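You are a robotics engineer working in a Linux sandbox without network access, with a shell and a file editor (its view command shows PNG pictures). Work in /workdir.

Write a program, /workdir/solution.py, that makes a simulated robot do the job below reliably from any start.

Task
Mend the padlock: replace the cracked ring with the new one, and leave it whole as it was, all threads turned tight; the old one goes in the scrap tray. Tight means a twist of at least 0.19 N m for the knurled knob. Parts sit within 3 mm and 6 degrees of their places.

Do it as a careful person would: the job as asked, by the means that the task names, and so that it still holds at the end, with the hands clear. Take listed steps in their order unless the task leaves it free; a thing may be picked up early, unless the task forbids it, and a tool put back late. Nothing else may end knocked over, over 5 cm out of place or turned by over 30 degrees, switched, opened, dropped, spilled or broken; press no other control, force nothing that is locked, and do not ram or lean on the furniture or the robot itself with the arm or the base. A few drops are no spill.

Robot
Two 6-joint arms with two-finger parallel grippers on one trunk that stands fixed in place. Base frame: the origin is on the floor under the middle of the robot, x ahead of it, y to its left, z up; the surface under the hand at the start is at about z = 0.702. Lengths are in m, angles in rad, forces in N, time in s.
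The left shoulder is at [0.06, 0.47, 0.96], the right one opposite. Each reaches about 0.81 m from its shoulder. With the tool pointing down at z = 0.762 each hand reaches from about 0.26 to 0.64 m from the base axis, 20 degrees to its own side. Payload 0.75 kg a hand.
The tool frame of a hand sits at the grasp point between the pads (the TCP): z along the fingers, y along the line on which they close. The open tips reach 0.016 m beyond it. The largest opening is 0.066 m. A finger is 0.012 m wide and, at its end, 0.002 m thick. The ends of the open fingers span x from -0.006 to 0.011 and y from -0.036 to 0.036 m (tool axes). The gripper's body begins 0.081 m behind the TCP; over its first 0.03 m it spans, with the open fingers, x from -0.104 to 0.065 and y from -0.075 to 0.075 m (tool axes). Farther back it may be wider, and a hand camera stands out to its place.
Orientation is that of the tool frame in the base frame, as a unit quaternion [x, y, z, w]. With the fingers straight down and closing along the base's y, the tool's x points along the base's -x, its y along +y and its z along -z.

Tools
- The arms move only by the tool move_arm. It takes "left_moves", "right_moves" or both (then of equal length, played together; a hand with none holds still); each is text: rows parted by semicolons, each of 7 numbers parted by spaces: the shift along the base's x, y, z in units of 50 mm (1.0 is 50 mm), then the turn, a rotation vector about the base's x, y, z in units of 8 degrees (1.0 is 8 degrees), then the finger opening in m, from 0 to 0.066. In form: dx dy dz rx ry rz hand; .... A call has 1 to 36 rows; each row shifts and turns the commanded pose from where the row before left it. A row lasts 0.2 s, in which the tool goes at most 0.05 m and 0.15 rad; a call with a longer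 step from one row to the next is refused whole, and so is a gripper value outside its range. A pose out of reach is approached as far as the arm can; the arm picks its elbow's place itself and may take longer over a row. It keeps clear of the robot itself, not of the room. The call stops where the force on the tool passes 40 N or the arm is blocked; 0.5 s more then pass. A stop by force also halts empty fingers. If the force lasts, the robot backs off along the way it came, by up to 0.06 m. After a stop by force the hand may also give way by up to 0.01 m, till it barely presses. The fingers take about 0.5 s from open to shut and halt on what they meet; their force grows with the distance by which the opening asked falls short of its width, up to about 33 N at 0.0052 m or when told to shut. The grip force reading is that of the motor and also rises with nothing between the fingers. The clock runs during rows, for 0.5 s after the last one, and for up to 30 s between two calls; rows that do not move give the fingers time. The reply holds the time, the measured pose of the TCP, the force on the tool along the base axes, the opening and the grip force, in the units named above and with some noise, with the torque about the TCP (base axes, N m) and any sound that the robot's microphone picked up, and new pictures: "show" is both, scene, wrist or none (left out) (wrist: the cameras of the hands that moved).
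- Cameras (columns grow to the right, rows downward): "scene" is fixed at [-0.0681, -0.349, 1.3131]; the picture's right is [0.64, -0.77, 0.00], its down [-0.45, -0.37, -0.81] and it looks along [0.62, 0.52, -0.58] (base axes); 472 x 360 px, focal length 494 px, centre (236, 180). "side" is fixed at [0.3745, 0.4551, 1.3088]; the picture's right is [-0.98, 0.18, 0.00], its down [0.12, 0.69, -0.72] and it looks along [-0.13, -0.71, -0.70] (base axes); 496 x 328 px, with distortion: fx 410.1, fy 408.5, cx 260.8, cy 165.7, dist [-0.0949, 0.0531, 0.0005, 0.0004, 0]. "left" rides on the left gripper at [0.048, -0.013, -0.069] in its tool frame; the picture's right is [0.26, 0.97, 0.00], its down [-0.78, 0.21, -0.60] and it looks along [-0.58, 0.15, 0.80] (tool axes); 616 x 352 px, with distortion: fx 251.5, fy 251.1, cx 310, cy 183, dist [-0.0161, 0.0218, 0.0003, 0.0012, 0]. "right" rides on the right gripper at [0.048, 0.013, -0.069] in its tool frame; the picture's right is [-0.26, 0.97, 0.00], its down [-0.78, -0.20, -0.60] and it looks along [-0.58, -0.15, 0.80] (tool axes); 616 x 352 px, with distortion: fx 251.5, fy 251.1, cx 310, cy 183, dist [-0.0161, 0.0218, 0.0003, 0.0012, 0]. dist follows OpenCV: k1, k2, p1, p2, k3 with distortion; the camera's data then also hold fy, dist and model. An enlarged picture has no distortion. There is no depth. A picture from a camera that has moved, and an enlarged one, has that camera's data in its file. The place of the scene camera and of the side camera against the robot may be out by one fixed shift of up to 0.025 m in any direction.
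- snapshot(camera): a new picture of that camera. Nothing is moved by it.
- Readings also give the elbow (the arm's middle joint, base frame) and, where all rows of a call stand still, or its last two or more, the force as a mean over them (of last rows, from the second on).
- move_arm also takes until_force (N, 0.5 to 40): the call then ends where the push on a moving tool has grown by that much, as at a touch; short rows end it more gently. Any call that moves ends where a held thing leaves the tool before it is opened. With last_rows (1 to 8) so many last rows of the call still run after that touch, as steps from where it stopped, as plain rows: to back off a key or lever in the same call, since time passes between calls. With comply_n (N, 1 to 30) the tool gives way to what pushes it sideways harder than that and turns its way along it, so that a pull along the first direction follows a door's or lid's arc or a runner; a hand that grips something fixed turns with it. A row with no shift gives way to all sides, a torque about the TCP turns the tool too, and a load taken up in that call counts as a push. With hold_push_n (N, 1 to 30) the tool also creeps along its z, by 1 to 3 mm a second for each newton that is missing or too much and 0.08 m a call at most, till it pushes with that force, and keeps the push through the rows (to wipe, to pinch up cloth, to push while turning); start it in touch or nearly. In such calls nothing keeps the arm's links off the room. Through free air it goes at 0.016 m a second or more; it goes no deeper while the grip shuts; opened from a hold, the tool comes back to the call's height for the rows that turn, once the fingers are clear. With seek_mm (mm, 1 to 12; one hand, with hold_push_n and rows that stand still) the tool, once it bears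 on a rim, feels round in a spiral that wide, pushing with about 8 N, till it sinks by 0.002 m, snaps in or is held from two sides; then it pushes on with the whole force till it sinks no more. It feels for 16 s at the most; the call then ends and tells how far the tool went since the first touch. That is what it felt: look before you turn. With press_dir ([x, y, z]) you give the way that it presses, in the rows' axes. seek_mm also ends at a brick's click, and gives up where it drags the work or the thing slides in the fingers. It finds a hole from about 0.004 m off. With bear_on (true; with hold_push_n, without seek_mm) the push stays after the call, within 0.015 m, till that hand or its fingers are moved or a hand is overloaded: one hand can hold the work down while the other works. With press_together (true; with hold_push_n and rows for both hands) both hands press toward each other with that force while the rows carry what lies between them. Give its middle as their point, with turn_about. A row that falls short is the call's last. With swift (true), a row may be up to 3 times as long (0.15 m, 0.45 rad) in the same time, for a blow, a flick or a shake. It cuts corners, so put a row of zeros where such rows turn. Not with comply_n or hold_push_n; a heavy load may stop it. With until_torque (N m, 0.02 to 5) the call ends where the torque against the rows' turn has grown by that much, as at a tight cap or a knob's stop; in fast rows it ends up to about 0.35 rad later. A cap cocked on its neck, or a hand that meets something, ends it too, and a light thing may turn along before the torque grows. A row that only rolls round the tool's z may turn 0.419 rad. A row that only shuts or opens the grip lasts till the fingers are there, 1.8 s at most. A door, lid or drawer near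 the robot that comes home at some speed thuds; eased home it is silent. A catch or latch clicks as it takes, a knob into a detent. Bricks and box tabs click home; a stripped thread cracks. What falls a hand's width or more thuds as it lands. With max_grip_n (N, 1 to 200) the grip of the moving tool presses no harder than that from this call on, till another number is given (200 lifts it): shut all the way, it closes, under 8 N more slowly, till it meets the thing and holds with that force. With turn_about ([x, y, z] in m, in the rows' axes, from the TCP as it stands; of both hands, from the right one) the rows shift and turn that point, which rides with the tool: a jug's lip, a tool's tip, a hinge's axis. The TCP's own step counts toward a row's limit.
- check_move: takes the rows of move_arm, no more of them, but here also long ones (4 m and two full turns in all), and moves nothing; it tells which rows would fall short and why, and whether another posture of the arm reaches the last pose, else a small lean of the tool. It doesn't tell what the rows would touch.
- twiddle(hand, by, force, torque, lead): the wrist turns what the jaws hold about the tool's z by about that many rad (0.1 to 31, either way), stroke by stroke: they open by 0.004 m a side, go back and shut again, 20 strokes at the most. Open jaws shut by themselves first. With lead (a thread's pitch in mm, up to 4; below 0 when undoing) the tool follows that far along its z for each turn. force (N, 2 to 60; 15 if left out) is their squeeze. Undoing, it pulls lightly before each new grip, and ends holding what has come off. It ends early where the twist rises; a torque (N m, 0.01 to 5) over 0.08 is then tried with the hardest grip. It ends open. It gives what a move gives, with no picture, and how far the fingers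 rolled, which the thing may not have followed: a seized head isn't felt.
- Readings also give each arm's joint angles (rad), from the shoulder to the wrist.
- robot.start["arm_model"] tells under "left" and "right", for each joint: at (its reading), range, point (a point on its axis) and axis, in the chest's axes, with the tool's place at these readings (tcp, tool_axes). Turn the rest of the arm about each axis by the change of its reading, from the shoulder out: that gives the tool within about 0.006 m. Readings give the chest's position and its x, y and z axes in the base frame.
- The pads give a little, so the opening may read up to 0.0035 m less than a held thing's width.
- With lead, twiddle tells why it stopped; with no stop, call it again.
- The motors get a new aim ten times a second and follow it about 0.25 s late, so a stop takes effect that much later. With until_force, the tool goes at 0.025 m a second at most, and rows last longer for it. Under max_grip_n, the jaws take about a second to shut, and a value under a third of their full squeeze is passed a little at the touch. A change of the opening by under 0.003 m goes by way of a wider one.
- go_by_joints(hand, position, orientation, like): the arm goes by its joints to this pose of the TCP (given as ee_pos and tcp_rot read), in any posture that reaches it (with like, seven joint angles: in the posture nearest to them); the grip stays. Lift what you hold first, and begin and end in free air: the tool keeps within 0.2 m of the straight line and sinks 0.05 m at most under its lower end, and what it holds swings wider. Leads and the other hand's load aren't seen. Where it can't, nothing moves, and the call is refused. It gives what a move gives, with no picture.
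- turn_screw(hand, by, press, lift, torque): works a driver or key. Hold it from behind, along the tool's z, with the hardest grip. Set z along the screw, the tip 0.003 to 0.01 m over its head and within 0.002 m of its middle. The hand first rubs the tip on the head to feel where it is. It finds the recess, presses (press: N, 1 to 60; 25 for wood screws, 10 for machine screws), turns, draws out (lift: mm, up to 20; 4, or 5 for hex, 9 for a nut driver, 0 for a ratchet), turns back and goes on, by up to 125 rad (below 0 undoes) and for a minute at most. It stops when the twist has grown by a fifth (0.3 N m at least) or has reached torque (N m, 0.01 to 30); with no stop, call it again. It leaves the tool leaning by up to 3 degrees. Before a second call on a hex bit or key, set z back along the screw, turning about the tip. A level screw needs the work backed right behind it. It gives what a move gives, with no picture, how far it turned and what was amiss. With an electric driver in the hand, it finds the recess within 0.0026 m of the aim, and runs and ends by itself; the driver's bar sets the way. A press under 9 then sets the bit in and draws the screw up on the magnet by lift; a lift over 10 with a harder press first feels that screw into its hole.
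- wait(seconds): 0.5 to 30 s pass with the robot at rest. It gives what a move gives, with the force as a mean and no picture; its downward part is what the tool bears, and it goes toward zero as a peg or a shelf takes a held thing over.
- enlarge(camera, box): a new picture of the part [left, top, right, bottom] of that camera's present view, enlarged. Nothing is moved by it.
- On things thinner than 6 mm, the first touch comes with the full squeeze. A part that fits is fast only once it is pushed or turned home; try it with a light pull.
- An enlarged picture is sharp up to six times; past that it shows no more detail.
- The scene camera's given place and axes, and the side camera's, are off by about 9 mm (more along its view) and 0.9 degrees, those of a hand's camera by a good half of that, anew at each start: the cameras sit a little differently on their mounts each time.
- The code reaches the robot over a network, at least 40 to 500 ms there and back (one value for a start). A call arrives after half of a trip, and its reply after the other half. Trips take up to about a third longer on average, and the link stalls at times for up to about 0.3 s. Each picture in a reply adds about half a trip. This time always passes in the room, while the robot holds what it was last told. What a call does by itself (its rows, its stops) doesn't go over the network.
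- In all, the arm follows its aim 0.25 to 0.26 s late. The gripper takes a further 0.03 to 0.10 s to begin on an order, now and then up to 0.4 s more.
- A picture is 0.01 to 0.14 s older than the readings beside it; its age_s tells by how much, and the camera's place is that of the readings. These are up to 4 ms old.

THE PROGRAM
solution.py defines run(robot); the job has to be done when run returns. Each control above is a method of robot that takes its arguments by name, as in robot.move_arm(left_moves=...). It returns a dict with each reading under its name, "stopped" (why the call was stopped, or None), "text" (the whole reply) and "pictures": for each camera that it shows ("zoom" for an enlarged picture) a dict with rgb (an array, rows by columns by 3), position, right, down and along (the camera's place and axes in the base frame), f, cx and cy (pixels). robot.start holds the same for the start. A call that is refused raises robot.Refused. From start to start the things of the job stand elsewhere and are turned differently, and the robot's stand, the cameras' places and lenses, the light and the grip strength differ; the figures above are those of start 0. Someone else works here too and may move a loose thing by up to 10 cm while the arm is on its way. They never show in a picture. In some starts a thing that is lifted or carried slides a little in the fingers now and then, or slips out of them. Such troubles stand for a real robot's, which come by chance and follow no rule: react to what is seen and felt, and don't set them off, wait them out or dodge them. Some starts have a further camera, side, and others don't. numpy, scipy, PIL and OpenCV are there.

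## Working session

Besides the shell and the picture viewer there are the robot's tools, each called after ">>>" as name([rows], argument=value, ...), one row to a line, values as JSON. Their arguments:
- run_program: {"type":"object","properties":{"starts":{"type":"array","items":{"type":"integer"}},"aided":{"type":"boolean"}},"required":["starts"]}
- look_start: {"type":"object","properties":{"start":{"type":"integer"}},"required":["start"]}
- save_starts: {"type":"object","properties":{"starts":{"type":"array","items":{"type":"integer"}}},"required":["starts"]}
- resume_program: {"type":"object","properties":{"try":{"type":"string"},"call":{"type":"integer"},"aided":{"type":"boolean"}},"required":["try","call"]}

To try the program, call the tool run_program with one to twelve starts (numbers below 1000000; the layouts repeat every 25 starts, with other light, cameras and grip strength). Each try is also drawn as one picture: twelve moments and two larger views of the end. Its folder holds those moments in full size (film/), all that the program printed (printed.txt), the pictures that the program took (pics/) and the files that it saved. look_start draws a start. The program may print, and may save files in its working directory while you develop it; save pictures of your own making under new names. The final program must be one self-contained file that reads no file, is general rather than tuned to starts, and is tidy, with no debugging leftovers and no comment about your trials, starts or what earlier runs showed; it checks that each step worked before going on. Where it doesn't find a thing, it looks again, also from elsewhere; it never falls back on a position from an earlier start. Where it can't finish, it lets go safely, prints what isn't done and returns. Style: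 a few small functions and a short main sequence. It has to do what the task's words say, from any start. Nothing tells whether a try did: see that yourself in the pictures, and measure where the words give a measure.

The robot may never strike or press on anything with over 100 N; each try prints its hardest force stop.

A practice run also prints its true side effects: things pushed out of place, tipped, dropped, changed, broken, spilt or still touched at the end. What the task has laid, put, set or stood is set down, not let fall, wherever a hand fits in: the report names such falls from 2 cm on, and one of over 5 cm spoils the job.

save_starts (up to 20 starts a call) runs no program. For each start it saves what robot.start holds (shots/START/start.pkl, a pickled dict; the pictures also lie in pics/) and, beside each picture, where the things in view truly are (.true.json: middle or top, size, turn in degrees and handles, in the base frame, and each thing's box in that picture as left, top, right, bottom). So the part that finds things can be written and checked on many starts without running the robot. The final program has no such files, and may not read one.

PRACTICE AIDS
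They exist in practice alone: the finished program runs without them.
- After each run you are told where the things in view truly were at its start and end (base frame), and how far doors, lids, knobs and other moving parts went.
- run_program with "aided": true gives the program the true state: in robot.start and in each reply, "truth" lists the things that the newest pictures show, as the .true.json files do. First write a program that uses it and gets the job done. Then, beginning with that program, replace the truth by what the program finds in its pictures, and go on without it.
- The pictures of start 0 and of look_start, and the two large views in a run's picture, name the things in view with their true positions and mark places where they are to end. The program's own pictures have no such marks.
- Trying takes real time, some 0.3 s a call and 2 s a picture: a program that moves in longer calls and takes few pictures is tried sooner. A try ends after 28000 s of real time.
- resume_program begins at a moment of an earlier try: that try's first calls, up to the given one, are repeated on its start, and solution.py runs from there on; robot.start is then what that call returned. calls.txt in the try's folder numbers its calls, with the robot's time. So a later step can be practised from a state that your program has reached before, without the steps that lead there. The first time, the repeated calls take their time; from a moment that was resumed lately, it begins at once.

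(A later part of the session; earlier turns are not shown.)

View /workdir/v/a.png

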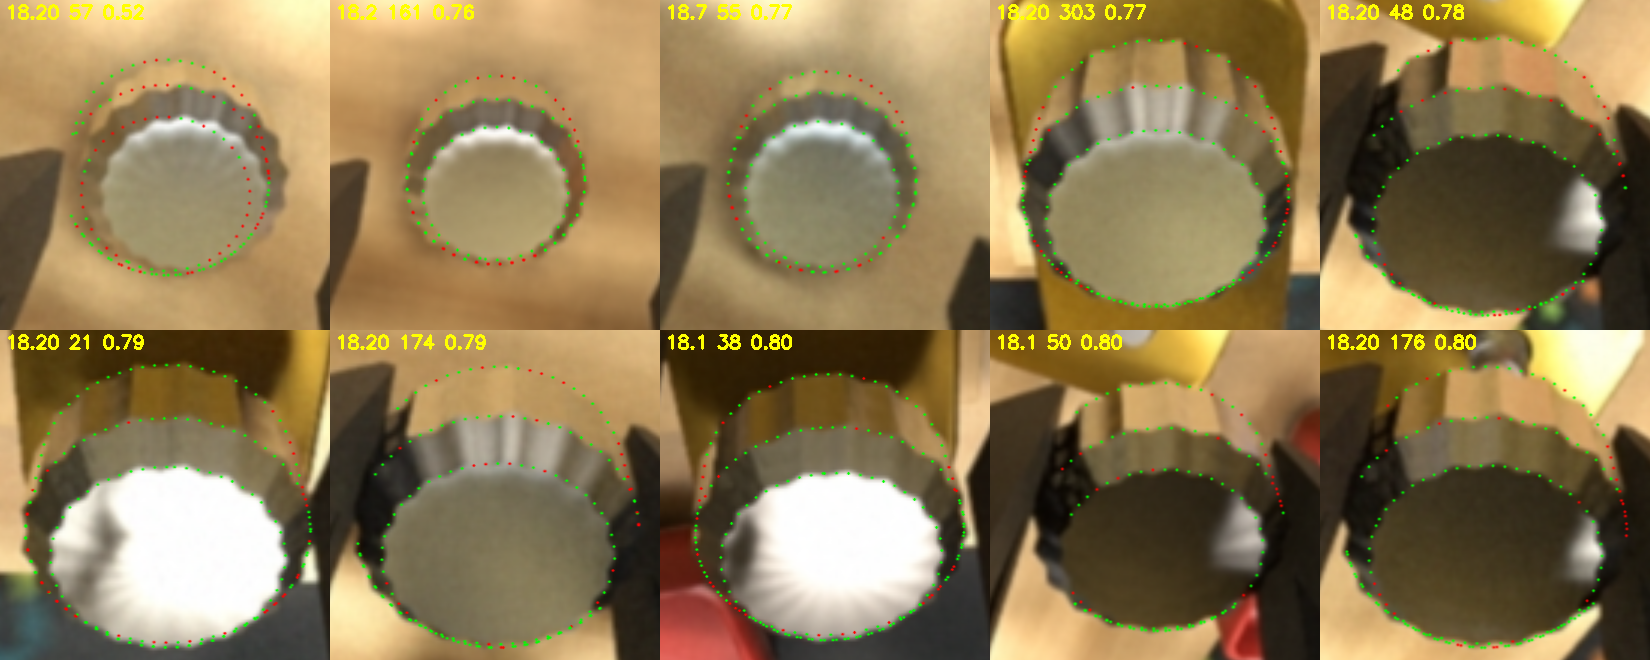

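```bash
cd /workdir && cat dev/p1_shapes.py dev/p2_vision.py
```

```text
"""Mend the letter padlock: knob off, end plate off, change the top ring, end plate on, knob on and tight.

Unless said otherwise, poses are in the board's frame: the origin on its top under the spindle, x toward the pin."""
import functools

import cv2
import numpy as np
from numpy.linalg import inv, norm
from scipy.spatial import ConvexHull
from scipy.spatial.transform import Rotation

MM, DEG = 0.001, np.pi / 180
OPEN = 0.066


class Trouble(Exception):
    """A step did not work."""


# ---------------------------------------------------------------- poses and shapes

def pose(shift=(0, 0, 0), turn=(0, 0, 0)):
    """4x4 pose from a shift and a rotation vector."""
    T = np.eye(4)
    T[:3, :3], T[:3, 3] = cv2.Rodrigues(np.array(turn, float))[0], shift
    return T


def carry(T, points):
    return np.asarray(points) @ T[:3, :3].T + T[:3, 3]


def gap(a, b):
    """Shift and rotation vector that lead from pose a to pose b."""
    return np.r_[b[:3, 3] - a[:3, 3], Rotation.from_matrix(b[:3, :3] @ a[:3, :3].T).as_rotvec()]


def moved(T, step):
    """Pose T shifted, and turned about its own origin, by a step as gap gives it."""
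    out = pose(turn=step[3:]) @ T
    out[:3, 3] = T[:3, 3] + step[:3]
    return out


def raised(T, height):
    return pose([0, 0, height]) @ T


def spun(angle):
    return pose(turn=[0, 0, angle])


def pitched(angle):
    return pose(turn=[0, angle, 0])


def lean(T):
    return np.arccos(np.clip(T[..., 2, 2], -1, 1))


def spread(*sigmas):
    return np.diag(np.square(sigmas))


def ramp(value, low, high):
    return np.clip((value - low) / (high - low), 0, 1)


def loop(x0, x1, half, radius, z):
    """Outline of a rectangle with rounded corners at height z; sizes in mm."""
    corners = [(x1 - radius, half - radius), (x0 + radius, half - radius),
               (x0 + radius, radius - half), (x1 - radius, radius - half)]
    return np.array([[x + radius * np.cos(a), y + radius * np.sin(a), z] for k, (x, y) in enumerate(corners)
                     for a in np.linspace(k, k + 1, 11) * np.pi / 2]) * MM


def circle(radius, z, x=0):
    return loop(x - radius, x + radius, radius, radius, z)


TINTS = {
    'wood': lambda r, g, b: np.maximum(ramp(r - b, 25, 45) * ramp(g - b - .3 * (r - b), 0, 8) * ramp(g / r, 1.1, 1.03)
                                       * ramp(b / r, .17, .3), ramp(np.minimum(r, g), 185, 205)),
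    'brass': lambda r, g, b: ramp(r, 35, 60) * ramp(g / r, .4, .5) * ramp(g / r, 1.05, .95) * ramp(b / r, .36, .24),
    'blue': lambda r, g, b: ramp(b / g, 1.15, 1.4) * ramp(b / r, 1.05, 1.4),
    'green': lambda r, g, b: ramp(g / r, 1.1, 1.4) * ramp(g / b, 1.1, 1.35),
    'red': lambda r, g, b: ramp(r / g, 1.2, 1.45) * ramp(g - b - .3 * (r - b), 4, -4),
    'dark': lambda r, g, b: ramp(r, 110, 60),
    'any': lambda r, g, b: 0 * r + .5,
}


class Shape:
    """A convex body. Rims are further edges, each with +1 on a face that looks up or -1 on one that looks down.

    Its outline is looked for only above the given z; on a body with two faces, above means toward the camera."""

    def __init__(self, tint, layers, rims=(), above=-1.0):
        self.tint, self.points, self.rims, self.above = tint, np.vstack(layers), rims, above
        self.planes = np.unique(ConvexHull(self.points).equations.round(6), axis=0)
        self.size = np.ptp(self.points, axis=0)

    def beyond(self, T, points):
        """How far each point lies outside each face of the body at pose T."""
        return carry(inv(T), points) @ self.planes[:, :3].T + self.planes[:, 3]


def distance(points, bodies):
    """Distance of each point from the nearest of the bodies, each a shape with its pose."""
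    return np.min([shape.beyond(T, points).max(axis=-1) for shape, T, *_ in bodies], axis=0)


def box(xs, ys, zs):
    return Shape('any', [[[x * MM, y * MM, z * MM] for x in xs for y in ys for z in zs]])


BOARD = Shape('wood', [loop(-85, 85, 170, 0, z) for z in (-10, 0)])
BOARD_TOP = Shape('wood', [BOARD.points], [(loop(-18.5, 56.6, 18.5, 0, 9.5), 1)], above=-0.1 * MM)
POCKET = box((-36, 73), (-36, 36), (0, 9.5))
GROUND = [(shape, np.eye(4)) for shape in (POCKET, BOARD, box((-900, 900), (-900, 900), (-200, -10)))]
TRAY = Shape('red', [loop(-42.5, 42.5, 37.5, 5, z) for z in (-11, 11)])
TRAY_WALLS = [box((39.5 * s, 42.5 * s), (-37.5, 37.5), (-11, 11)) for s in (1, -1)] + [
    box((-42.5, 42.5), (34.5 * s, 37.5 * s), (-11, 11)) for s in (1, -1)] + [box((-42.5, 42.5), (-37.5, 37.5), (-11, -7))]
STUD_TOP = 79 * MM
FRAME = [Shape('brass', [loop(-17.8, 55.8, 17.8, 11.4, z) for z in (9.5, 12)], above=11 * MM),
         Shape('any', [circle(17.7, 12), circle(17.7, 46.8), circle(16.5, 48)], above=13 * MM),
         Shape('any', [circle(6, z, 44) for z in (12, 61)], above=13 * MM),
         Shape('any', [circle(2.9, z, 44) for z in (61, 69)], above=62 * MM),
         Shape('any', [circle(6, z) for z in (48, 61)], above=49 * MM),
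         Shape('any', [circle(3.8, 61), circle(3.8, 77.7), circle(2.7, 79)], above=62 * MM)]
RING = Shape('blue', [circle(r, z * s) for r, z in ((17.7, 4.8), (16.5, 6)) for s in (1, -1)],
             [(circle(r, 4.8 * s)[::way], s) for r, way in ((7.2, 1), (17.7, -1)) for s in (1, -1)], 4 * MM)
PLATE = Shape('brass', [loop(-36.8, 36.8, 17.8, 11.4, z) for z in (-4, 4)],
              [(circle(4.4, 4 * s, x), s) for x in (25, -19) for s in (1, -1)])
KNOB = Shape('any', [circle(8.5, -11), circle(13, -3), circle(13, 8), circle(10.8, 11)],
             [(circle(10.8, 11)[::-1], 1), (circle(8.5, -11)[::-1], -1)], -4 * MM)
FINGERS = [Shape('dark', [np.array([[9, -.08, 16], [9, 1.6, 16], [-1.05, -.08, 16], [-1.05, 1.6, 16], [18.75, 4.5, -34],
                                    [18.75, 23.75, -34], [-17.8, 4.5, -34], [-30, 24, -34]]) * [MM, s * MM, MM]],
                 above=-6 * MM) for s in (1, -1)]
KNUCKLES = [Shape('dark', [[[x * MM, s * y * MM, z * MM] for y in (3, 26) for x, z in
                            ((19, -32), (28, -38), (31, -47), (27, -80), (-36, -80), (-36, -40))]]) for s in (1, -1)]


# ---------------------------------------------------------------- pictures

class Picture:
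    """An undistorted picture with its camera's pose and the bodies (shape, pose, margin) that stand in its view."""

    def __init__(self, data):
        rgb, self.f, self.bodies = data['rgb'], data['f'], []
        self.centre, self.size = np.array([data['cx'], data['cy']]) - 0.5, np.array(rgb.shape[1::-1])
        if 'dist' in data:
            lens = np.array([[self.f, 0, self.centre[0]], [0, self.f, self.centre[1]], [0, 0, 1]])
            rgb = cv2.undistort(rgb, lens, np.array(data['dist']))
        self.rgb = cv2.GaussianBlur(rgb.astype(np.float32), (0, 0), 0.6)
        axes = np.array([data['right'], data['down'], data['along']]).T
        self.pose = pose(data['position'], Rotation.from_matrix(axes).as_rotvec())

    def project(self, points):
        seen = carry(inv(self.pose), points)
        return seen[..., :2] / np.maximum(seen[..., 2:], 2 * MM) * self.f + self.centre

    def colours(self, pixels):
        pixels = np.clip(pixels, 0, self.size - 1).astype(np.float32)
        return cv2.remap(self.rgb, pixels, None, cv2.INTER_LINEAR)

    def sees(self, points, more=()):
        """Whether the points are in the picture with no body before them."""
        seen = (abs(self.project(points) - self.size / 2) < self.size / 2 - 3).all(axis=-1)
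        for shape, T, margin in [*self.bodies, *more]:
            eye = shape.beyond(T, self.pose[:3, 3])
            closing = eye - shape.beyond(T, points[seen]) + 1e-12
            crossing = (eye - margin) / closing
            enters = np.where(closing > 0, crossing, 0).max(axis=-1, initial=0)
            seen[seen] = enters > np.where(closing < 0, crossing, 1).min(axis=-1, initial=1)
        return seen


def tinted(name, colours):
    return TINTS[name](*np.moveaxis(colours + 4, -1, 0))


def trace(pic, T, path, side=1):
    """Points every few pixels round a closed path on a thing at pose T, with their normals in the picture."""
    path = np.vstack([path, path[0]])
    steps = np.diff(pic.project(carry(T, path)), axis=0)
    run = np.r_[0, np.cumsum(np.minimum(norm(steps, axis=1), 900) + 1e-9)]
    at = np.arange(0.5, run[-1], min(4, run[-1] / 24 + 0.1))
    normals = steps[np.searchsorted(run, at) - 1] @ [[0, -side], [side, 0]]
    return np.array([np.interp(at, run, c) for c in path.T]).T, normals / (norm(normals, axis=1)[:, None] + 1e-12)


def outline(pic, T, shape):
    """Points on the silhouette and the facing rims of a shape at pose T, with normals that lead out of it."""
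    order = cv2.convexHull(pic.project(carry(T, shape.points)).astype(np.float32), returnPoints=False)[:, 0]
    eye = (inv(T) @ pic.pose)[:3, 3]
    pieces = [trace(pic, T, shape.points[order])]
    pieces += [trace(pic, T, rim, up) for rim, up in shape.rims if (eye[2] - rim[0, 2]) * up > 0]
    points, normals = (np.vstack(column) for column in zip(*pieces))
    face = round(eye[2] / norm(eye)) if len(shape.rims) > 1 else 1
    keep = (points[:, 2] * face > shape.above) | (face == 0)
    return carry(T, points[keep]), normals[keep]


def edges(pic, tint, pixels, normals, reach):
    """Offsets along the normals of the best edge within reach (pixels), and whether there is one."""
    along = np.arange(-reach - 2, reach + 2.1, 0.5)
    lines = pixels[:, None] + along[:, None] * normals[:, None]
    across = (normals @ [[0, 1], [-1, 0]])[:, None]
    colour = sum(pic.colours(lines + k * across) for k in (-1, 0, 1)) / 3
    slope, inside = norm(colour[:, 5:-3] - colour[:, 3:-5], axis=2), tinted(tint, colour)
    peak = (slope >= np.roll(slope, 1, 1)) & (slope >= np.roll(slope, -1, 1)) & (slope > 6)
    peak[:, [0, -1]] = False
    near = np.exp(-(along[4:-4] / reach) ** 2)
    score = peak * np.sqrt(slope) * near * (0.1 + inside[:, :-8]) * (1.4 - inside[:, 8:])
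    row, best = np.arange(len(score)), np.maximum(score.argmax(axis=1), 1)
    a, b, c = (slope[row, best + k] for k in (-1, 0, 1))
    return along[4 + best] + np.clip(0.25 * (a - c) / (a - 2 * b + c - 1e-6), -.5, .5), score.max(axis=1) > 0


def sightings(pic, pieces, reach):
    """Visible outline points of shapes at their poses, with normals, the offsets of their edges and which have one."""
    rows = [np.zeros((0, 7))]
    for shape, T in pieces:
        points, normals = outline(pic, T, shape)
        keep = pic.sees(points, [(other, at, 0.3 * MM) for other, at in pieces if other is not shape])
        if keep.any():
            found = edges(pic, shape.tint, pic.project(points[keep]), normals[keep], reach)
            rows.append(np.column_stack([points[keep], normals[keep], *found]))
    rows = np.vstack(rows)
    return rows[:, :3], rows[:, 3:5], rows[:, 5], rows[:, 6] > 0


def fit(pic, pieces, T, doubt, reach, step=np.zeros(6)):
    """Fit a thing (shapes with their poses on it) to the picture's edges. T and the covariance doubt are the guess.

    Gives the step from T in the thing's own frame, the covariance that is left and the share of its outline found."""
    left, share, grain = doubt, 0.0, max(1, pic.f / 400)
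    for reach in grain * np.geomspace(reach, 2.5, 2 + int(2 * np.log(reach / 2.5))):
        now = T @ pose(step[:3], step[3:])
        points, normals, offset, found = sightings(pic, [(shape, now @ at) for shape, at in pieces], reach)
        if len(points) < 12:
            return step, doubt, 0.0
        pixels = pic.project(points)
        nudges = [T @ pose(s[:3], s[3:]) @ inv(now) for s in step + 1e-5 * np.eye(6)]
        slopes = np.array([((pic.project(carry(n, points)) - pixels) * normals).sum(1) for n in nudges]).T / 1e-5
        wanted = offset + slopes @ step
        for width in reach * np.array([1, .6, .4, .3, .3]):
            weight = found / (1 + ((wanted - slopes @ step) / width) ** 2) ** 2 / (0.8 + reach / 8) ** 2
            left = inv(inv(doubt) + slopes.T @ (slopes * weight[:, None]))
            step = left @ slopes.T @ (weight * wanted)
        good = found & (abs(wanted - slopes @ step) < 1.2 * grain)
        share = good.sum() / (len(good) + 5)
    DEBUG(pic, pixels, good)  #dev
    return step, left, share


def square(half, cell):
    """Points of a level grid round the origin."""
    count = int(half / cell)
    return np.mgrid[-count:count + 1, -count:count + 1, :1][..., 0].transpose(1, 2, 0) * cell


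def match(pics, shape, centre, half, turns):
    """Level pose within half of the centre at which the shape's tint stands out best, and a score of up to 1."""
    def mean(area):
        sums = [cv2.filter2D(layer, -1, area / area.sum())[near] for layer in (votes, views)]
        return sums[0] / (sums[1] + 0.5)

    cell, rim, radius = shape.size[0] / 60 + MM, shape.size[1] / 6, norm(shape.size[:2]) / 2
    grid, around = square(half + radius + rim, cell) + centre, square(radius + rim, cell)
    near, top = abs(grid - centre).max(axis=-1) < half, grid + [0, 0, shape.points[:, 2].max()]
    votes, views = 0.0, 0.0
    for pic in pics:
        colours, seen = pic.colours(pic.project(top)), pic.sees(top)
        load = tinted('red', colours) + 3 * tinted('brass', colours) if shape is BOARD else 0
        votes, views = votes + (2 * tinted(shape.tint, colours) + load - 1) * seen, views + seen
    best = []
    for turn in turns:
        out = shape.beyond(raised(spun(turn), MM), around).max(axis=-1)
        score = (mean(out < 0) - mean((out >= 0) & (out < rim))) / 2
        best.append((score.max(), pose(grid[near][score.argmax()], [0, 0, turn])))
    return max(best, key=lambda found: found[0])


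def read_letters(pic, T):
    """The pose T of a ring, turned so that the letters A to H run upright from its x axis; None if they can't be read."""
    def strokes(band):
        return cv2.GaussianBlur(band, (0, 0), 1) - cv2.blur(np.tile(band, 3), (21, 1))[:, 360:720]

    def likeness(flip, turn):
        wanted = np.roll(np.rot90(letters, 2 * flip), turn, 1) * seen
        return (shown * wanted).sum() / (norm(shown) * norm(wanted) + 1e-6)

    angle, z = np.meshgrid(np.arange(360) * DEG, np.linspace(4.1, -4.1, 28) * MM)
    outward = np.dstack([np.cos(angle), np.sin(angle), 0 * z])
    points = carry(T, outward * RING.size[0] / 2 + z[..., None] * [0, 0, 1])
    rays = pic.pose[:3, 3] - points
    seen = pic.sees(points) & ((outward @ T[:3, :3].T * rays).sum(axis=2) > 0.15 * norm(rays, axis=2))
    letters = np.zeros(z.shape, np.float32)
    for k, letter in enumerate('ABCDEFGH'):
        cv2.putText(letters, letter, (45 * k + 11, 24), cv2.FONT_HERSHEY_SIMPLEX, 1, 1, 4)
    letters, shown = strokes(letters), strokes(pic.colours(pic.project(points))[..., 1]) * seen
    score, flip, turn = max((likeness(flip, turn), flip, turn) for flip in (0, 1) for turn in range(360))
    NOTE('letters', score=float(score), flip=flip, turn=turn, seen=seen.mean())  #dev
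    return T @ spun(turn * DEG) @ pose(turn=[flip * np.pi, 0, 0]) if score > 0.6 and seen.mean() > 0.2 else None


def locate(pic, shape, tries):
    """Share of the outline found and pose of the best fit; each try is a pose, the axes of its doubt, and the doubt."""
    fits = []
    for x, y in (0, 0), (1, 0), (-1, 0), (.5, 1), (-.5, 1), (.5, -1), (-.5, -1):
        for T, axes, doubt in tries:
            about = pose(T[:3, 3] - axes[:3, 3]) @ axes
            step, _, share = fit(pic, [(shape, inv(about) @ T)], about, doubt, 10, np.r_[x, y, 0, 0, 0, 0] * 6 * MM)
            fits.append((share, about @ pose(step[:3], step[3:]) @ inv(about) @ T))
            if share > 0.8:
                return fits[-1]
    return max(fits, key=lambda found: found[0])
```

```bash
cd /workdir && cat dev/p3_arm.py dev/p4_bench.py
```

```text
# ---------------------------------------------------------------- the arm

DOWN = pose(turn=[0, np.pi, 0])
JOINTS = [0, 1, 3, 4, 5, 6]
FRICTION = np.array([4, 13, 6, 2, 2, 7]) * 0.001        # how far each joint trails its aim, rad
GIVE = np.array([0, -4, -1.8, 0, 0, 0]) * 0.001         # how far it sags under each newton in the hand
JITTER = np.array([0, .6, -1.3, 0, 1, 0])               # how the joints stray together from one move to the next
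REACH = 0.6057                                          # shoulder to wrist
FIRST_DOUBT = spread(*[.008] * 3, *[.05] * 3, .02, .02, .01, .003, .003, .1, *[.006] * 3, *[.01] * 3)
HAND = 0.2                                              # wrist to TCP


def hand(tips, yaw=0.0, tilt=0.0):
    """Pose of a tool that points down with its fingertips at a place and its camera looking along yaw."""
    return pose(tips, [0, 0, yaw]) @ pose(turn=[0, -tilt, 0]) @ DOWN @ pose([-3 * MM, 0, -16 * MM])


def fingers(opening, shapes=FINGERS + KNUCKLES):
    return [(shape, pose([0, opening / 2 * (-1) ** k, 0])) for k, shape in enumerate(shapes)]


class Arm:
    """One arm. From its own pictures it learns 18 errors: of its joints, of the board's pose, of its camera's mount."""

    def __init__(self, robot, name):
        self.robot, self.name = robot, name
        model, chest = robot.start['arm_model'][name], np.array(robot.start['chest position'])
        self.zero, self.limits = np.array(model['at'])[JOINTS], np.array(model['range'])[JOINTS].T
        self.pivots = np.array(model['point'])[JOINTS] + chest
        self.axes = np.array([np.array(model['axis'][j]) / norm(model['axis'][j]) for j in JOINTS])
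        self.home = pose(model['tcp'] + chest, Rotation.from_matrix(np.transpose(model['tool_axes'])).as_rotvec())
        self.lens = Picture(robot.start['pictures'][name])
        self.take(robot.start)
        self.rough_board, self.rough_mount = np.eye(4), inv(self.forward(self.read)[0]) @ self.lens.pose
        self.aim, self.grip, self.burden, self.droop = None, OPEN, 0, np.array([0, -.021, -.01, 0, 0, 0])
        self.errors, self.doubt, self.looked = np.zeros(18), FIRST_DOUBT, self.read

    @property
    def q(self):
        return self.read + self.errors[:6]

    @property
    def sag(self):
        return self.droop + self.burden * GIVE

    @property
    def board(self):
        """The board's pose in the base frame."""
        return self.rough_board @ pose(self.errors[6:9], self.errors[9:12])

    @property
    def mount(self):
        return self.rough_mount @ pose(self.errors[12:15], self.errors[15:])

    @property
    def tool(self):
        return self.tool_at(self.q)

    @property
    def shoulder(self):
        return carry(inv(self.board), self.pivots[1])

    def tool_at(self, q):
        return inv(self.board) @ self.forward(q)[0]

    def forward(self, q):
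        """Tool pose in the base frame at joint angles q, and the Jacobian there."""
        T, axes, pivots = np.eye(4), [], []
        for axis, pivot, angle in zip(self.axes, self.pivots, q - self.zero):
            axes.append(T[:3, :3] @ axis)
            pivots.append(carry(T, pivot))
            turn = pose(turn=axis * angle)
            turn[:3, 3] = pivot - turn[:3, :3] @ pivot
            T = T @ turn
        T = T @ self.home
        return T, np.hstack([np.cross(axes, T[:3, 3] - pivots), axes]).T

    def stretch(self, tools):
        """Line from the shoulder to the wrist at each tool pose, and how far it goes beyond the arm's reach."""
        wrist = tools[..., :3, 3] - HAND * tools[..., :3, 2] - self.shoulder
        least_bend = np.maximum(0.175 - wrist[..., 2] / REACH, 0.065)
        return wrist, norm(wrist, axis=-1) - REACH * np.cos(least_bend)

    def inverse(self, T):
        """Joint angles that put the tool at T, leaning it a little at the end of the reach; or None."""
        for _ in range(3):
            wrist, over = self.stretch(T)
            T = moved(T, np.r_[0, 0, 0, np.cross(T[:3, 2], wrist) / REACH * np.clip(over, 0, 5 * MM) / HAND])
        q = np.array([self.zero[0], .5, 1.3, 0, 1.3, 0])
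        for _ in range(30):
            now, jacobian = self.forward(q)
            miss = gap(now, self.board @ T)
            if abs(miss).max() < 2e-5:
                return q if (q == np.clip(q, *self.limits * .99)).all() else None
            step = np.linalg.solve(jacobian.T @ jacobian + 1e-6 * np.eye(6), jacobian.T @ miss)
            q = q + step * min(1, 0.5 / abs(step[:5]).max())
            q[2], q[5] = max(q[2], 0.25), (q[5] + np.pi) % (2 * np.pi) - np.pi
        return None

    def effort(self, tools):
        """How awkward each of the tool poses is; infinite where it is out of reach."""
        (wrist, over), tilt = self.stretch(tools), np.pi - lean(tools)
        roll = np.arctan2((tools[..., :3, 1] * wrist).sum(axis=-1), -(tools[..., :3, 0] * wrist).sum(axis=-1))
        return np.where((over < 0) & (tilt < 50 * DEG) & (abs(roll) < 2.75),
                        tilt + 0.01 * roll ** 2 + 0.15 * ramp(over, -0.02, 0), np.inf)

    def take(self, reply):
        """Take in the readings of a reply; the tool's place refines the joint angles, which come rounded."""
        self.stopped, self.opening = reply['stopped'], reply[self.name + '_opening']
        self.pull, self.twist = -reply[self.name + '_force'][2], reply[self.name + '_wrist_torque'][2]
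        q = np.array(reply[self.name + '_joint angles'])[JOINTS]
        T, jacobian = self.forward(q)
        miss = reply[self.name + '_ee_pos'] - T[:3, 3]
        self.read = q + jacobian[:3].T @ np.linalg.solve(jacobian[:3] @ jacobian[:3].T + 0.005 * np.eye(3), miss)

    def jump(self, T):
        """Go to T through free air by an absolute command, after which the joints' aim is known."""
        self.aim = self.inverse(T) - self.errors[:6] + self.sag
        T = self.forward(self.aim)[0]
        self.take(self.robot.go_by_joints(hand=self.name, position=T[:3, 3].tolist(),
                                          orientation=Rotation.from_matrix(T[:3, :3]).as_quat().tolist(),
                                          like=np.insert(self.aim, 2, 0).tolist()))

    def send(self, aims, **options):
        """Command a series of joint aims, one row each."""
        for first in range(0, len(aims), 36):
            chunk = [self.aim] + list(aims[first:first + 36])
            poses = [self.forward(q)[0] for q in chunk]
            rows = [np.r_[gap(a, b) / ([.05] * 3 + [8 * DEG] * 3), self.grip] for a, b in zip(poses, poses[1:])]
            text = '; '.join(' '.join('%.5f' % v for v in row) for row in rows)
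            self.take(self.robot.move_arm(**{self.name + '_moves': text}, **options))
            self.aim = self.read + self.sag if self.stopped else chunk[-1]
            if self.stopped and 'torque grew' not in self.stopped:
                raise Trouble(self.stopped)

    def follow(self, path, free=True):
        """Go along a series of joint angles, leading each joint by its sag and friction. Free moves teach the sag."""
        steps = np.diff([self.q, *path], axis=0)
        leads = np.sign(steps) * FRICTION * (abs(steps) * len(path) > 0.002)
        self.send(path + leads - self.errors[:6] + self.sag)
        if free:
            lag = self.aim - self.read - self.sag
            self.droop = self.droop + 0.25 * (lag - np.clip(lag - (lag - leads[-1])[4] * JITTER, -FRICTION, FRICTION))
        NOTE('follow', miss=gap(self.tool, self.tool_at(path[-1])), err=path[-1] - self.q, sag=self.sag)  #dev

    def glide(self, T, speed=0.05, free=True):
        """Take the tool straight to T."""
        start = self.tool
        way = gap(start, T)
        count = int(max(norm(way[:3]) / (0.2 * speed), norm(way[3:]) / 0.1)) + 2
        path = [self.inverse(moved(start, way * (k + 1) / count)) for k in range(count)]
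        if any(q is None for q in path):
            raise Trouble('a pose is out of reach')
        self.follow(path, free)

    def nudge(self, miss, free=True):
        """Take out a small miss with shoulder and wrist alone, leaning the tool a little: the other joints stray more."""
        step, turn = np.zeros(6), self.board[:3, :3]
        jacobian = self.forward(self.q)[1][np.ix_([0, 1, 2, 5], [1, 3, 4, 5])]
        step[[1, 3, 4, 5]] = np.linalg.solve(jacobian, np.r_[turn @ miss[:3], miss[5]]).clip(-.08, .08)
        self.follow([self.q + step / 2, self.q + step], free)

    def settle(self, T, within=1.2 * MM, level=2.5 * MM):
        """Take the tool straight to T and go on correcting till it is that near, sideways and in height."""
        for tries in range(14):
            miss, ease = gap(self.tool, T), 1 + 0.1 * max(tries - 4, 0)
            NOTE('settle', miss=miss)  #dev
            miss[2] *= abs(miss[2]) > level * ease
            if norm(miss[3:5]) > 2 * DEG * ease or norm(miss * [1, 1, .5, 0, 0, .06]) > 6 * MM:
                self.glide(T)
            elif miss[2] or norm(miss * [1, 1, 0, 0, 0, .02]) > within * ease:
                self.nudge(miss)
            else:
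                return
        if norm(gap(self.tool, T)[:3]) > 4 * MM:
            raise Trouble('something is in the way of the hand')

    def lower(self, T):
        """Feel down to T in short steps, stopping at what is in the way; gives the height that is left."""
        for height in np.arange(-1.5 * MM, self.tool[2, 3] - T[2, 3] - MM, 4 * MM)[::-1]:
            self.nudge(gap(self.tool, raised(T, height)), free=False)
            NOTE('lower', miss=gap(self.tool, raised(T, height)), pull=self.pull)  #dev
            if self.tool[2, 3] - T[2, 3] > height + 2.5 * MM and self.pull < -2.5:
                break
        NOTE('lowered', miss=gap(self.tool, T))  #dev
        return self.tool[2, 3] - T[2, 3]

    def roll(self, turn, pace=0.41, pressing=False, **options):
        """Open or shut the fingers as grip says, then roll the wrist, with the other joints at ease unless pressing."""
        aim = self.aim if pressing else self.read + self.sag
        self.send([self.aim, *np.linspace(aim, aim + [0, 0, 0, 0, 0, turn], int(abs(turn) / pace) + 2)], **options)

        self.grip, self.burden = opening, 0
        self.send([self.aim], max_grip_n=200)

    def picture(self, at=None, zoom=1.0):
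        """A picture from the hand, enlarged round the point at."""
        size = self.lens.size
        self.lens.pose = self.tool @ self.mount
        middle = size / 2 if at is None else self.lens.project(at)
        corner = np.clip(middle - size / zoom / 2, 0, size - size / zoom)
        box = [int(v) for v in np.r_[corner, corner + size / zoom]]
        pic = Picture(self.robot.enlarge(camera=self.name, box=box)['pictures']['zoom'])
        pic.read, pic.opening = self.read, self.opening
        return self.posed(pic)

    def posed(self, pic, bodies=()):
        """The picture with its camera's pose and the fingers in its view as they are now believed to have been."""
        tool = self.tool_at(pic.read + self.errors[:6])
        margin = MM + 1.5 * np.sqrt(self.doubt[12, 12])
        pic.pose, pic.bodies = tool @ self.mount, [(s, tool @ at, margin) for s, at in fingers(pic.opening)] + list(bodies)
        return pic

    def learn(self, pic, pieces, eye, reach, scatter=0.0):
        """Correct the errors by a thing's edges, tried from scattered guesses; eye() is the camera's pose against it."""
        errors, effect = self.errors, []
        pic.pose = eye()
        for self.errors in errors + 1e-5 * np.eye(18):
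            effect.append(gap(np.eye(4), pic.pose @ inv(eye())) / 1e-5)
        self.errors, effect = errors, np.transpose(effect)
        doubt = effect @ self.doubt @ effect.T + spread(*[0.1 * MM] * 3, *[0.001] * 3)
        shifts = {0, -scatter, scatter}
        fits = [fit(pic, pieces, np.eye(4), doubt, reach, np.r_[x, y, 0, 0, 0, 0]) for x in shifts for y in shifts]
        step, left, share = max(fits, key=lambda found: found[2])
        NOTE('learn', step=step, share=share)  #dev
        if share > 0.7:
            gain = self.doubt @ effect.T @ inv(doubt)
            self.errors, self.doubt = errors + gain @ step, self.doubt - gain @ (doubt - left) @ gain.T
        return share > 0.7

    def sight_board(self, pic, bodies, reach=8, scatter=0.0):
        travel = min(abs(pic.read - self.looked).max(), 1)
        self.doubt = self.doubt + spread(.002, .003, .003, .004, .004, .004, *[0] * 12) * (0.1 + travel)
        self.looked = pic.read
        return self.learn(self.posed(pic, bodies), [(BOARD if reach > 10 else BOARD_TOP, np.eye(4))],
                          lambda: self.tool_at(pic.read + self.errors[:6]) @ self.mount, reach, scatter)

    def sight_fingers(self, pic, reach=4, scatter=0.0):
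        pic.bodies = []
        return self.learn(pic, fingers(pic.opening, FINGERS), lambda: self.mount, reach, scatter)


# ---------------------------------------------------------------- the bench: what lies where

HOVER = 0.038
ABOUT = np.arange(-180, 180, 15) * DEG
FLAT = spread(.005, .005, .0004, .005, .005, .1)
ASKEW = spread(.005, .005, .005, .2, .2, .2)
GRIPPED = spread(.003, .001, .003, .02, .1, .03)


class Thing:
    """A loose thing. Its seat is its pose on the padlock; held is its pose in the tool frame while it is gripped."""

    def __init__(self, name, shape, seat=(0, 0, 0), pinch=(0, 0, 0), turns=ABOUT):
        self.name, self.shape, self.held, self.lost = name, shape, None, False
        self.seat = self.pose = pose(np.array(seat) * MM)
        self.grasp = DOWN @ pose(np.array(pinch) * -MM)
        self.grasps = np.array([spun(turn) @ pitched(pitch) @ self.grasp @ pose([0, 0, -4 * MM * abs(np.sin(2 * pitch))])
                                for turn in turns for pitch in np.arange(-180, 180, 10) * DEG])


@functools.lru_cache(8)
def hand_points(opening):
    """Points all over the fingers, the camera and the gripper's body, in the tool frame."""
    points = [carry(at, np.linspace(shape.points[:, None], shape.points, 7).reshape(-1, 3)) for shape, at in fingers(opening)]
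    body, camera = np.mgrid[-104:66:13, -75:76:15, -81:-80], np.mgrid[36:73:12, -36:37:12, -55:-54]
    return np.unique(np.vstack(points + [grid.reshape(3, -1).T * MM for grid in (body, camera)]).round(4), axis=0)


class Bench:
    """What is known of the things on the table, kept up to date by looking from the working arm."""

    def __init__(self, robot):
        self.robot, self.arms, self.frame = robot, [Arm(robot, name) for name in ('left', 'right')], np.eye(4)
        self.arm = None
        self.knob, self.plate, self.old, self.new, self.tray = self.things = [
            Thing('knob', KNOB, (0, 0, 80), (0.8, 0, 9)), Thing('end plate', PLATE, (19, 0, 65), (3.5, 0, 14), (0, np.pi)),
            Thing('cracked ring', RING, (0, 0, 54), (3.5, 0, 13.5)), Thing('new ring', RING, (0, 0, 54), (3.5, 0, 13)),
            Thing('scrap tray', TRAY)]
        self.new.lost = self.tray.lost = True

    @property
    def load(self):
        return [thing for thing in self.things if thing.held is not None]

    def bodies(self, *without):
        """Shape, pose and margin of everything on the table but the given things."""
        for thing in self.load:
            thing.pose = self.arm.tool @ thing.held
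        loose = [(shape, t.pose, MM * (4 if t is self.tray else 1)) for t in self.things if not t.lost and t not in without
                 for shape in (TRAY_WALLS if t is self.tray else [t.shape])]
        return loose + [(shape, self.frame, 0.5 * MM) for shape in FRAME if FRAME not in without]

    def clearance(self, tool, points, *without):
        """Room between points on the tool and all but the given things; more is asked for far from the fingertips."""
        placed = carry(tool, points)
        low = placed[:, 2] < max(0.115, placed[:, 2].min() + MM)
        return (distance(placed[low], self.bodies(*without) + GROUND) - 7 * MM * ramp(points[low, 2], .01, -.04)).min()

    def fits(self, tool, thing, gape):
        """Whether the hand has room at a pose, opened that much wider than the thing, and the arm can take it there."""
        points = hand_points(thing.shape.size[1] + gape)
        return self.clearance(tool, points, thing) > 1.5 * MM and self.arm.inverse(tool) is not None

    def rest(self, thing, T):
        """The pose T, laid flat or on its side, whichever is nearer, and let down on what is under it."""
        axis, tilt = np.cross([0, 0, 1], T[:3, 2]), lean(T)
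        T = moved(T, np.r_[0, 0, .02, axis / (norm(axis) + 1e-9) * (round(tilt / (90 * DEG)) * 90 * DEG - tilt)])
        bodies, sole = self.bodies(thing) + GROUND, thing.shape.points @ T[:3, :3].T * [0.8, 0.8, 1]
        for _ in range(30):
            T = raised(T, -max(distance(T[:3, 3] + sole, bodies).min(), 0))
        return T

    def travel(self, T):
        """Go to T by the joints, rising as far as the things on the way need."""
        arm, goal = self.arm, self.arm.inverse(T)
        if goal is None:
            raise Trouble('a pose is out of reach')
        loads = [carry(t.held, t.shape.points * [k, k, 1.5]) for t in self.load for k in (.2, .6, 1)]
        points = np.vstack([hand_points(max(arm.opening, arm.grip))] + loads)
        way, up, lifts = np.linspace(arm.q, goal, 25), np.array([0, -.012, 0, 0, .012, 0]), np.zeros(25)
        for k, q in enumerate(way):
            while lifts[k] < 40 and self.clearance(arm.tool_at(q + lifts[k] * up), points, *self.load) < 8 * MM:
                lifts[k] += 1
        lifts = np.max([np.r_[lifts[1:], 0], lifts, np.r_[0, lifts[:-1]]], axis=0)
        lifts = np.minimum(np.maximum.accumulate(lifts), np.maximum.accumulate(lifts[::-1])[::-1])
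        way = np.vstack([arm.q, way + lifts[:, None] * up, goal])
        steps = np.array([gap(arm.tool_at(a), arm.tool_at(b)) for a, b in zip(way, way[1:])])
        rows = np.r_[0, np.cumsum(np.maximum(norm(steps[:, :3], axis=1) / .022, norm(steps[:, 3:], axis=1) / .11) + 1e-6)]
        at = np.r_[np.arange(rows[-1] - .75, 0, -1)[::-1], max(rows[-1] - .25, 0), rows[-1]]
        arm.follow(np.transpose([np.interp(at, rows, joint) for joint in way.T]))

    def face(self, point, away):
        """Turn the hand's camera on a point, the fingers open and that far away."""
        tools = np.array([pose(point, [0, 0, yaw]) @ pitched(-tilt) @ DOWN @ pose([0.3 * away - .02, 0, -away])
                          for yaw in ABOUT for tilt in np.arange(0, 50, 5) * DEG])
        effort, self.arm.grip = self.arm.effort(tools), 0 if self.load else OPEN
        for tool in tools[np.argsort(effort)[:np.isfinite(effort).sum()]]:
            sight = np.linspace(point, carry(tool, self.arm.mount[:3, 3]), 30)[8:]
            if self.clearance(tool, hand_points(OPEN)) > 0.01 and distance(sight, self.bodies(*self.things)).min() > .015:
                return self.travel(tool)
        raise Trouble('a place is out of sight')

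    def look(self):
        """A whole picture from the hand, with the arm's errors and the pose of the padlock's frame corrected by it."""
        pic = self.arm.picture()
        if self.arm.sight_board(pic, self.bodies()):
            self.arm.posed(pic, self.bodies(FRAME))
            step, _, share = fit(pic, [(s, np.eye(4)) for s in FRAME], self.frame, spread(.001, .001, *[1e-5] * 3, .02), 4)
            if share > 0.6:
                self.frame = self.frame @ pose(step[:3], step[3:])
            NOTE('frame', T=self.frame, share=share)  #dev
        return pic

    def inspect(self, thing, doubt=None):
        """Correct a thing's pose by a close look. It counts as lost if it is not about where it was believed to be."""
        pic = self.look()
        if thing is not self.knob:
            zoom = np.clip(0.85 * norm(gap(pic.pose, thing.pose)[:3]) / thing.shape.size[0], 1, 2.5)
            pic = self.arm.picture(thing.pose[:3, 3], zoom)
        self.arm.posed(pic, self.bodies(thing))
        if thing.held is not None:
            tries = [(thing.pose, self.arm.tool, GRIPPED)]
        elif doubt is None:
            tries = [(self.rest(thing, thing.pose), np.eye(4), FLAT), (thing.pose, np.eye(4), ASKEW)]
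        else:
            tries = [(thing.pose, np.eye(4), doubt)]
        share, T = locate(pic, thing.shape, tries)
        NOTE('inspect', thing=thing.name, step=gap(thing.pose, T), share=share, T=T)  #dev
        thing.lost = share < (0.6 if doubt is None else 0.5)
        if thing.lost:
            raise Trouble('the %s is not where it should be' % thing.name)
        lettered = read_letters(pic, T) if thing is self.new else None
        thing.pose, thing.read = T if lettered is None else lettered, lettered is not None
        if thing.held is not None:
            thing.held = inv(self.arm.tool) @ thing.pose
            NOTE('held', step=gap(inv(thing.grasp), thing.held))  #dev

    def visit(self, thing):
        self.face(thing.pose[:3, 3], 0.05 + thing.shape.size[0])
        self.inspect(thing)

    def find(self, thing):
        """Look for a lost thing round where it was last seen."""
        if thing.lost and thing.held is None:
            thing.pose = self.rest(thing, thing.pose)
            try:
                return self.visit(thing)
            except Trouble:
                pass
            centre, pics = thing.pose[:3, 3] * [1, 1, 0], []
            for shift in [0, 0, 0], [-.08, 0, 0], [.08, 0, 0], [0, .12, 0], [0, -.12, 0]:
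                self.face(centre + shift, 0.2)
                pics.append(self.arm.posed(self.look(), self.bodies()))
                if self.pick_out(thing, pics):
                    return self.visit(thing)
            raise Trouble('the %s is not to be found' % thing.name)

    def pick_out(self, thing, pics):
        score, T = match(pics, thing.shape, [0, 0, thing.shape.size[2] / 2], .3, [0] if thing.shape is RING else ABOUT / 2)
        NOTE('match', thing=thing.name, score=score, T=T)  #dev
        if score > 0.45:
            thing.pose, thing.lost = T, False
        return not thing.lost

    def park(self, arm):
        arm.jump(inv(arm.board) @ hand([.33, .42 * np.sign(arm.pivots[0][1]), 1.03]))

    def survey(self):
        pics = [Picture(data) for name, data in self.robot.start['pictures'].items() if name in ('scene', 'side')]
        for arm in self.arms:
            arm.lens.read, arm.lens.opening = arm.read, arm.opening
            pics.append(arm.posed(arm.lens))
        _, board = match(pics, BOARD, [.45, 0, .712], .35, np.arange(-90, 90, 6) * DEG)
        arm, other = sorted(self.arms, key=lambda arm: norm(arm.pivots[1] - board[:3, 3]))
        self.arm, arm.rough_board = arm, board
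        self.park(other)
        side = np.sign(arm.shoulder[1])
        arm.jump(hand([-.1, .01 * side, .2], -15 * DEG * side))
        pics = [arm.picture()]
        arm.sight_fingers(pics[0], 16, 6 * MM)
        doubt = arm.doubt
        arm.sight_board(pics[0], [], 25, 25 * MM)
        for yaw in (70 * DEG * side, -100 * DEG * side):
            self.travel(hand([-.03, .02 * side - .04 * np.sin(yaw) * (yaw * side < 0), .15], yaw))
            pics.append(arm.picture())
        self.pick_out(self.tray, [arm.posed(pic, self.bodies()) for pic in pics])
        for reach in (16, 8):
            arm.doubt = doubt
            seen = [arm.sight_board(pic, self.bodies(), reach) for pic in pics]
        for thing in self.tray, self.new:
            self.pick_out(thing, [arm.posed(pic, self.bodies(thing)) for pic in pics])
            self.find(thing)
```

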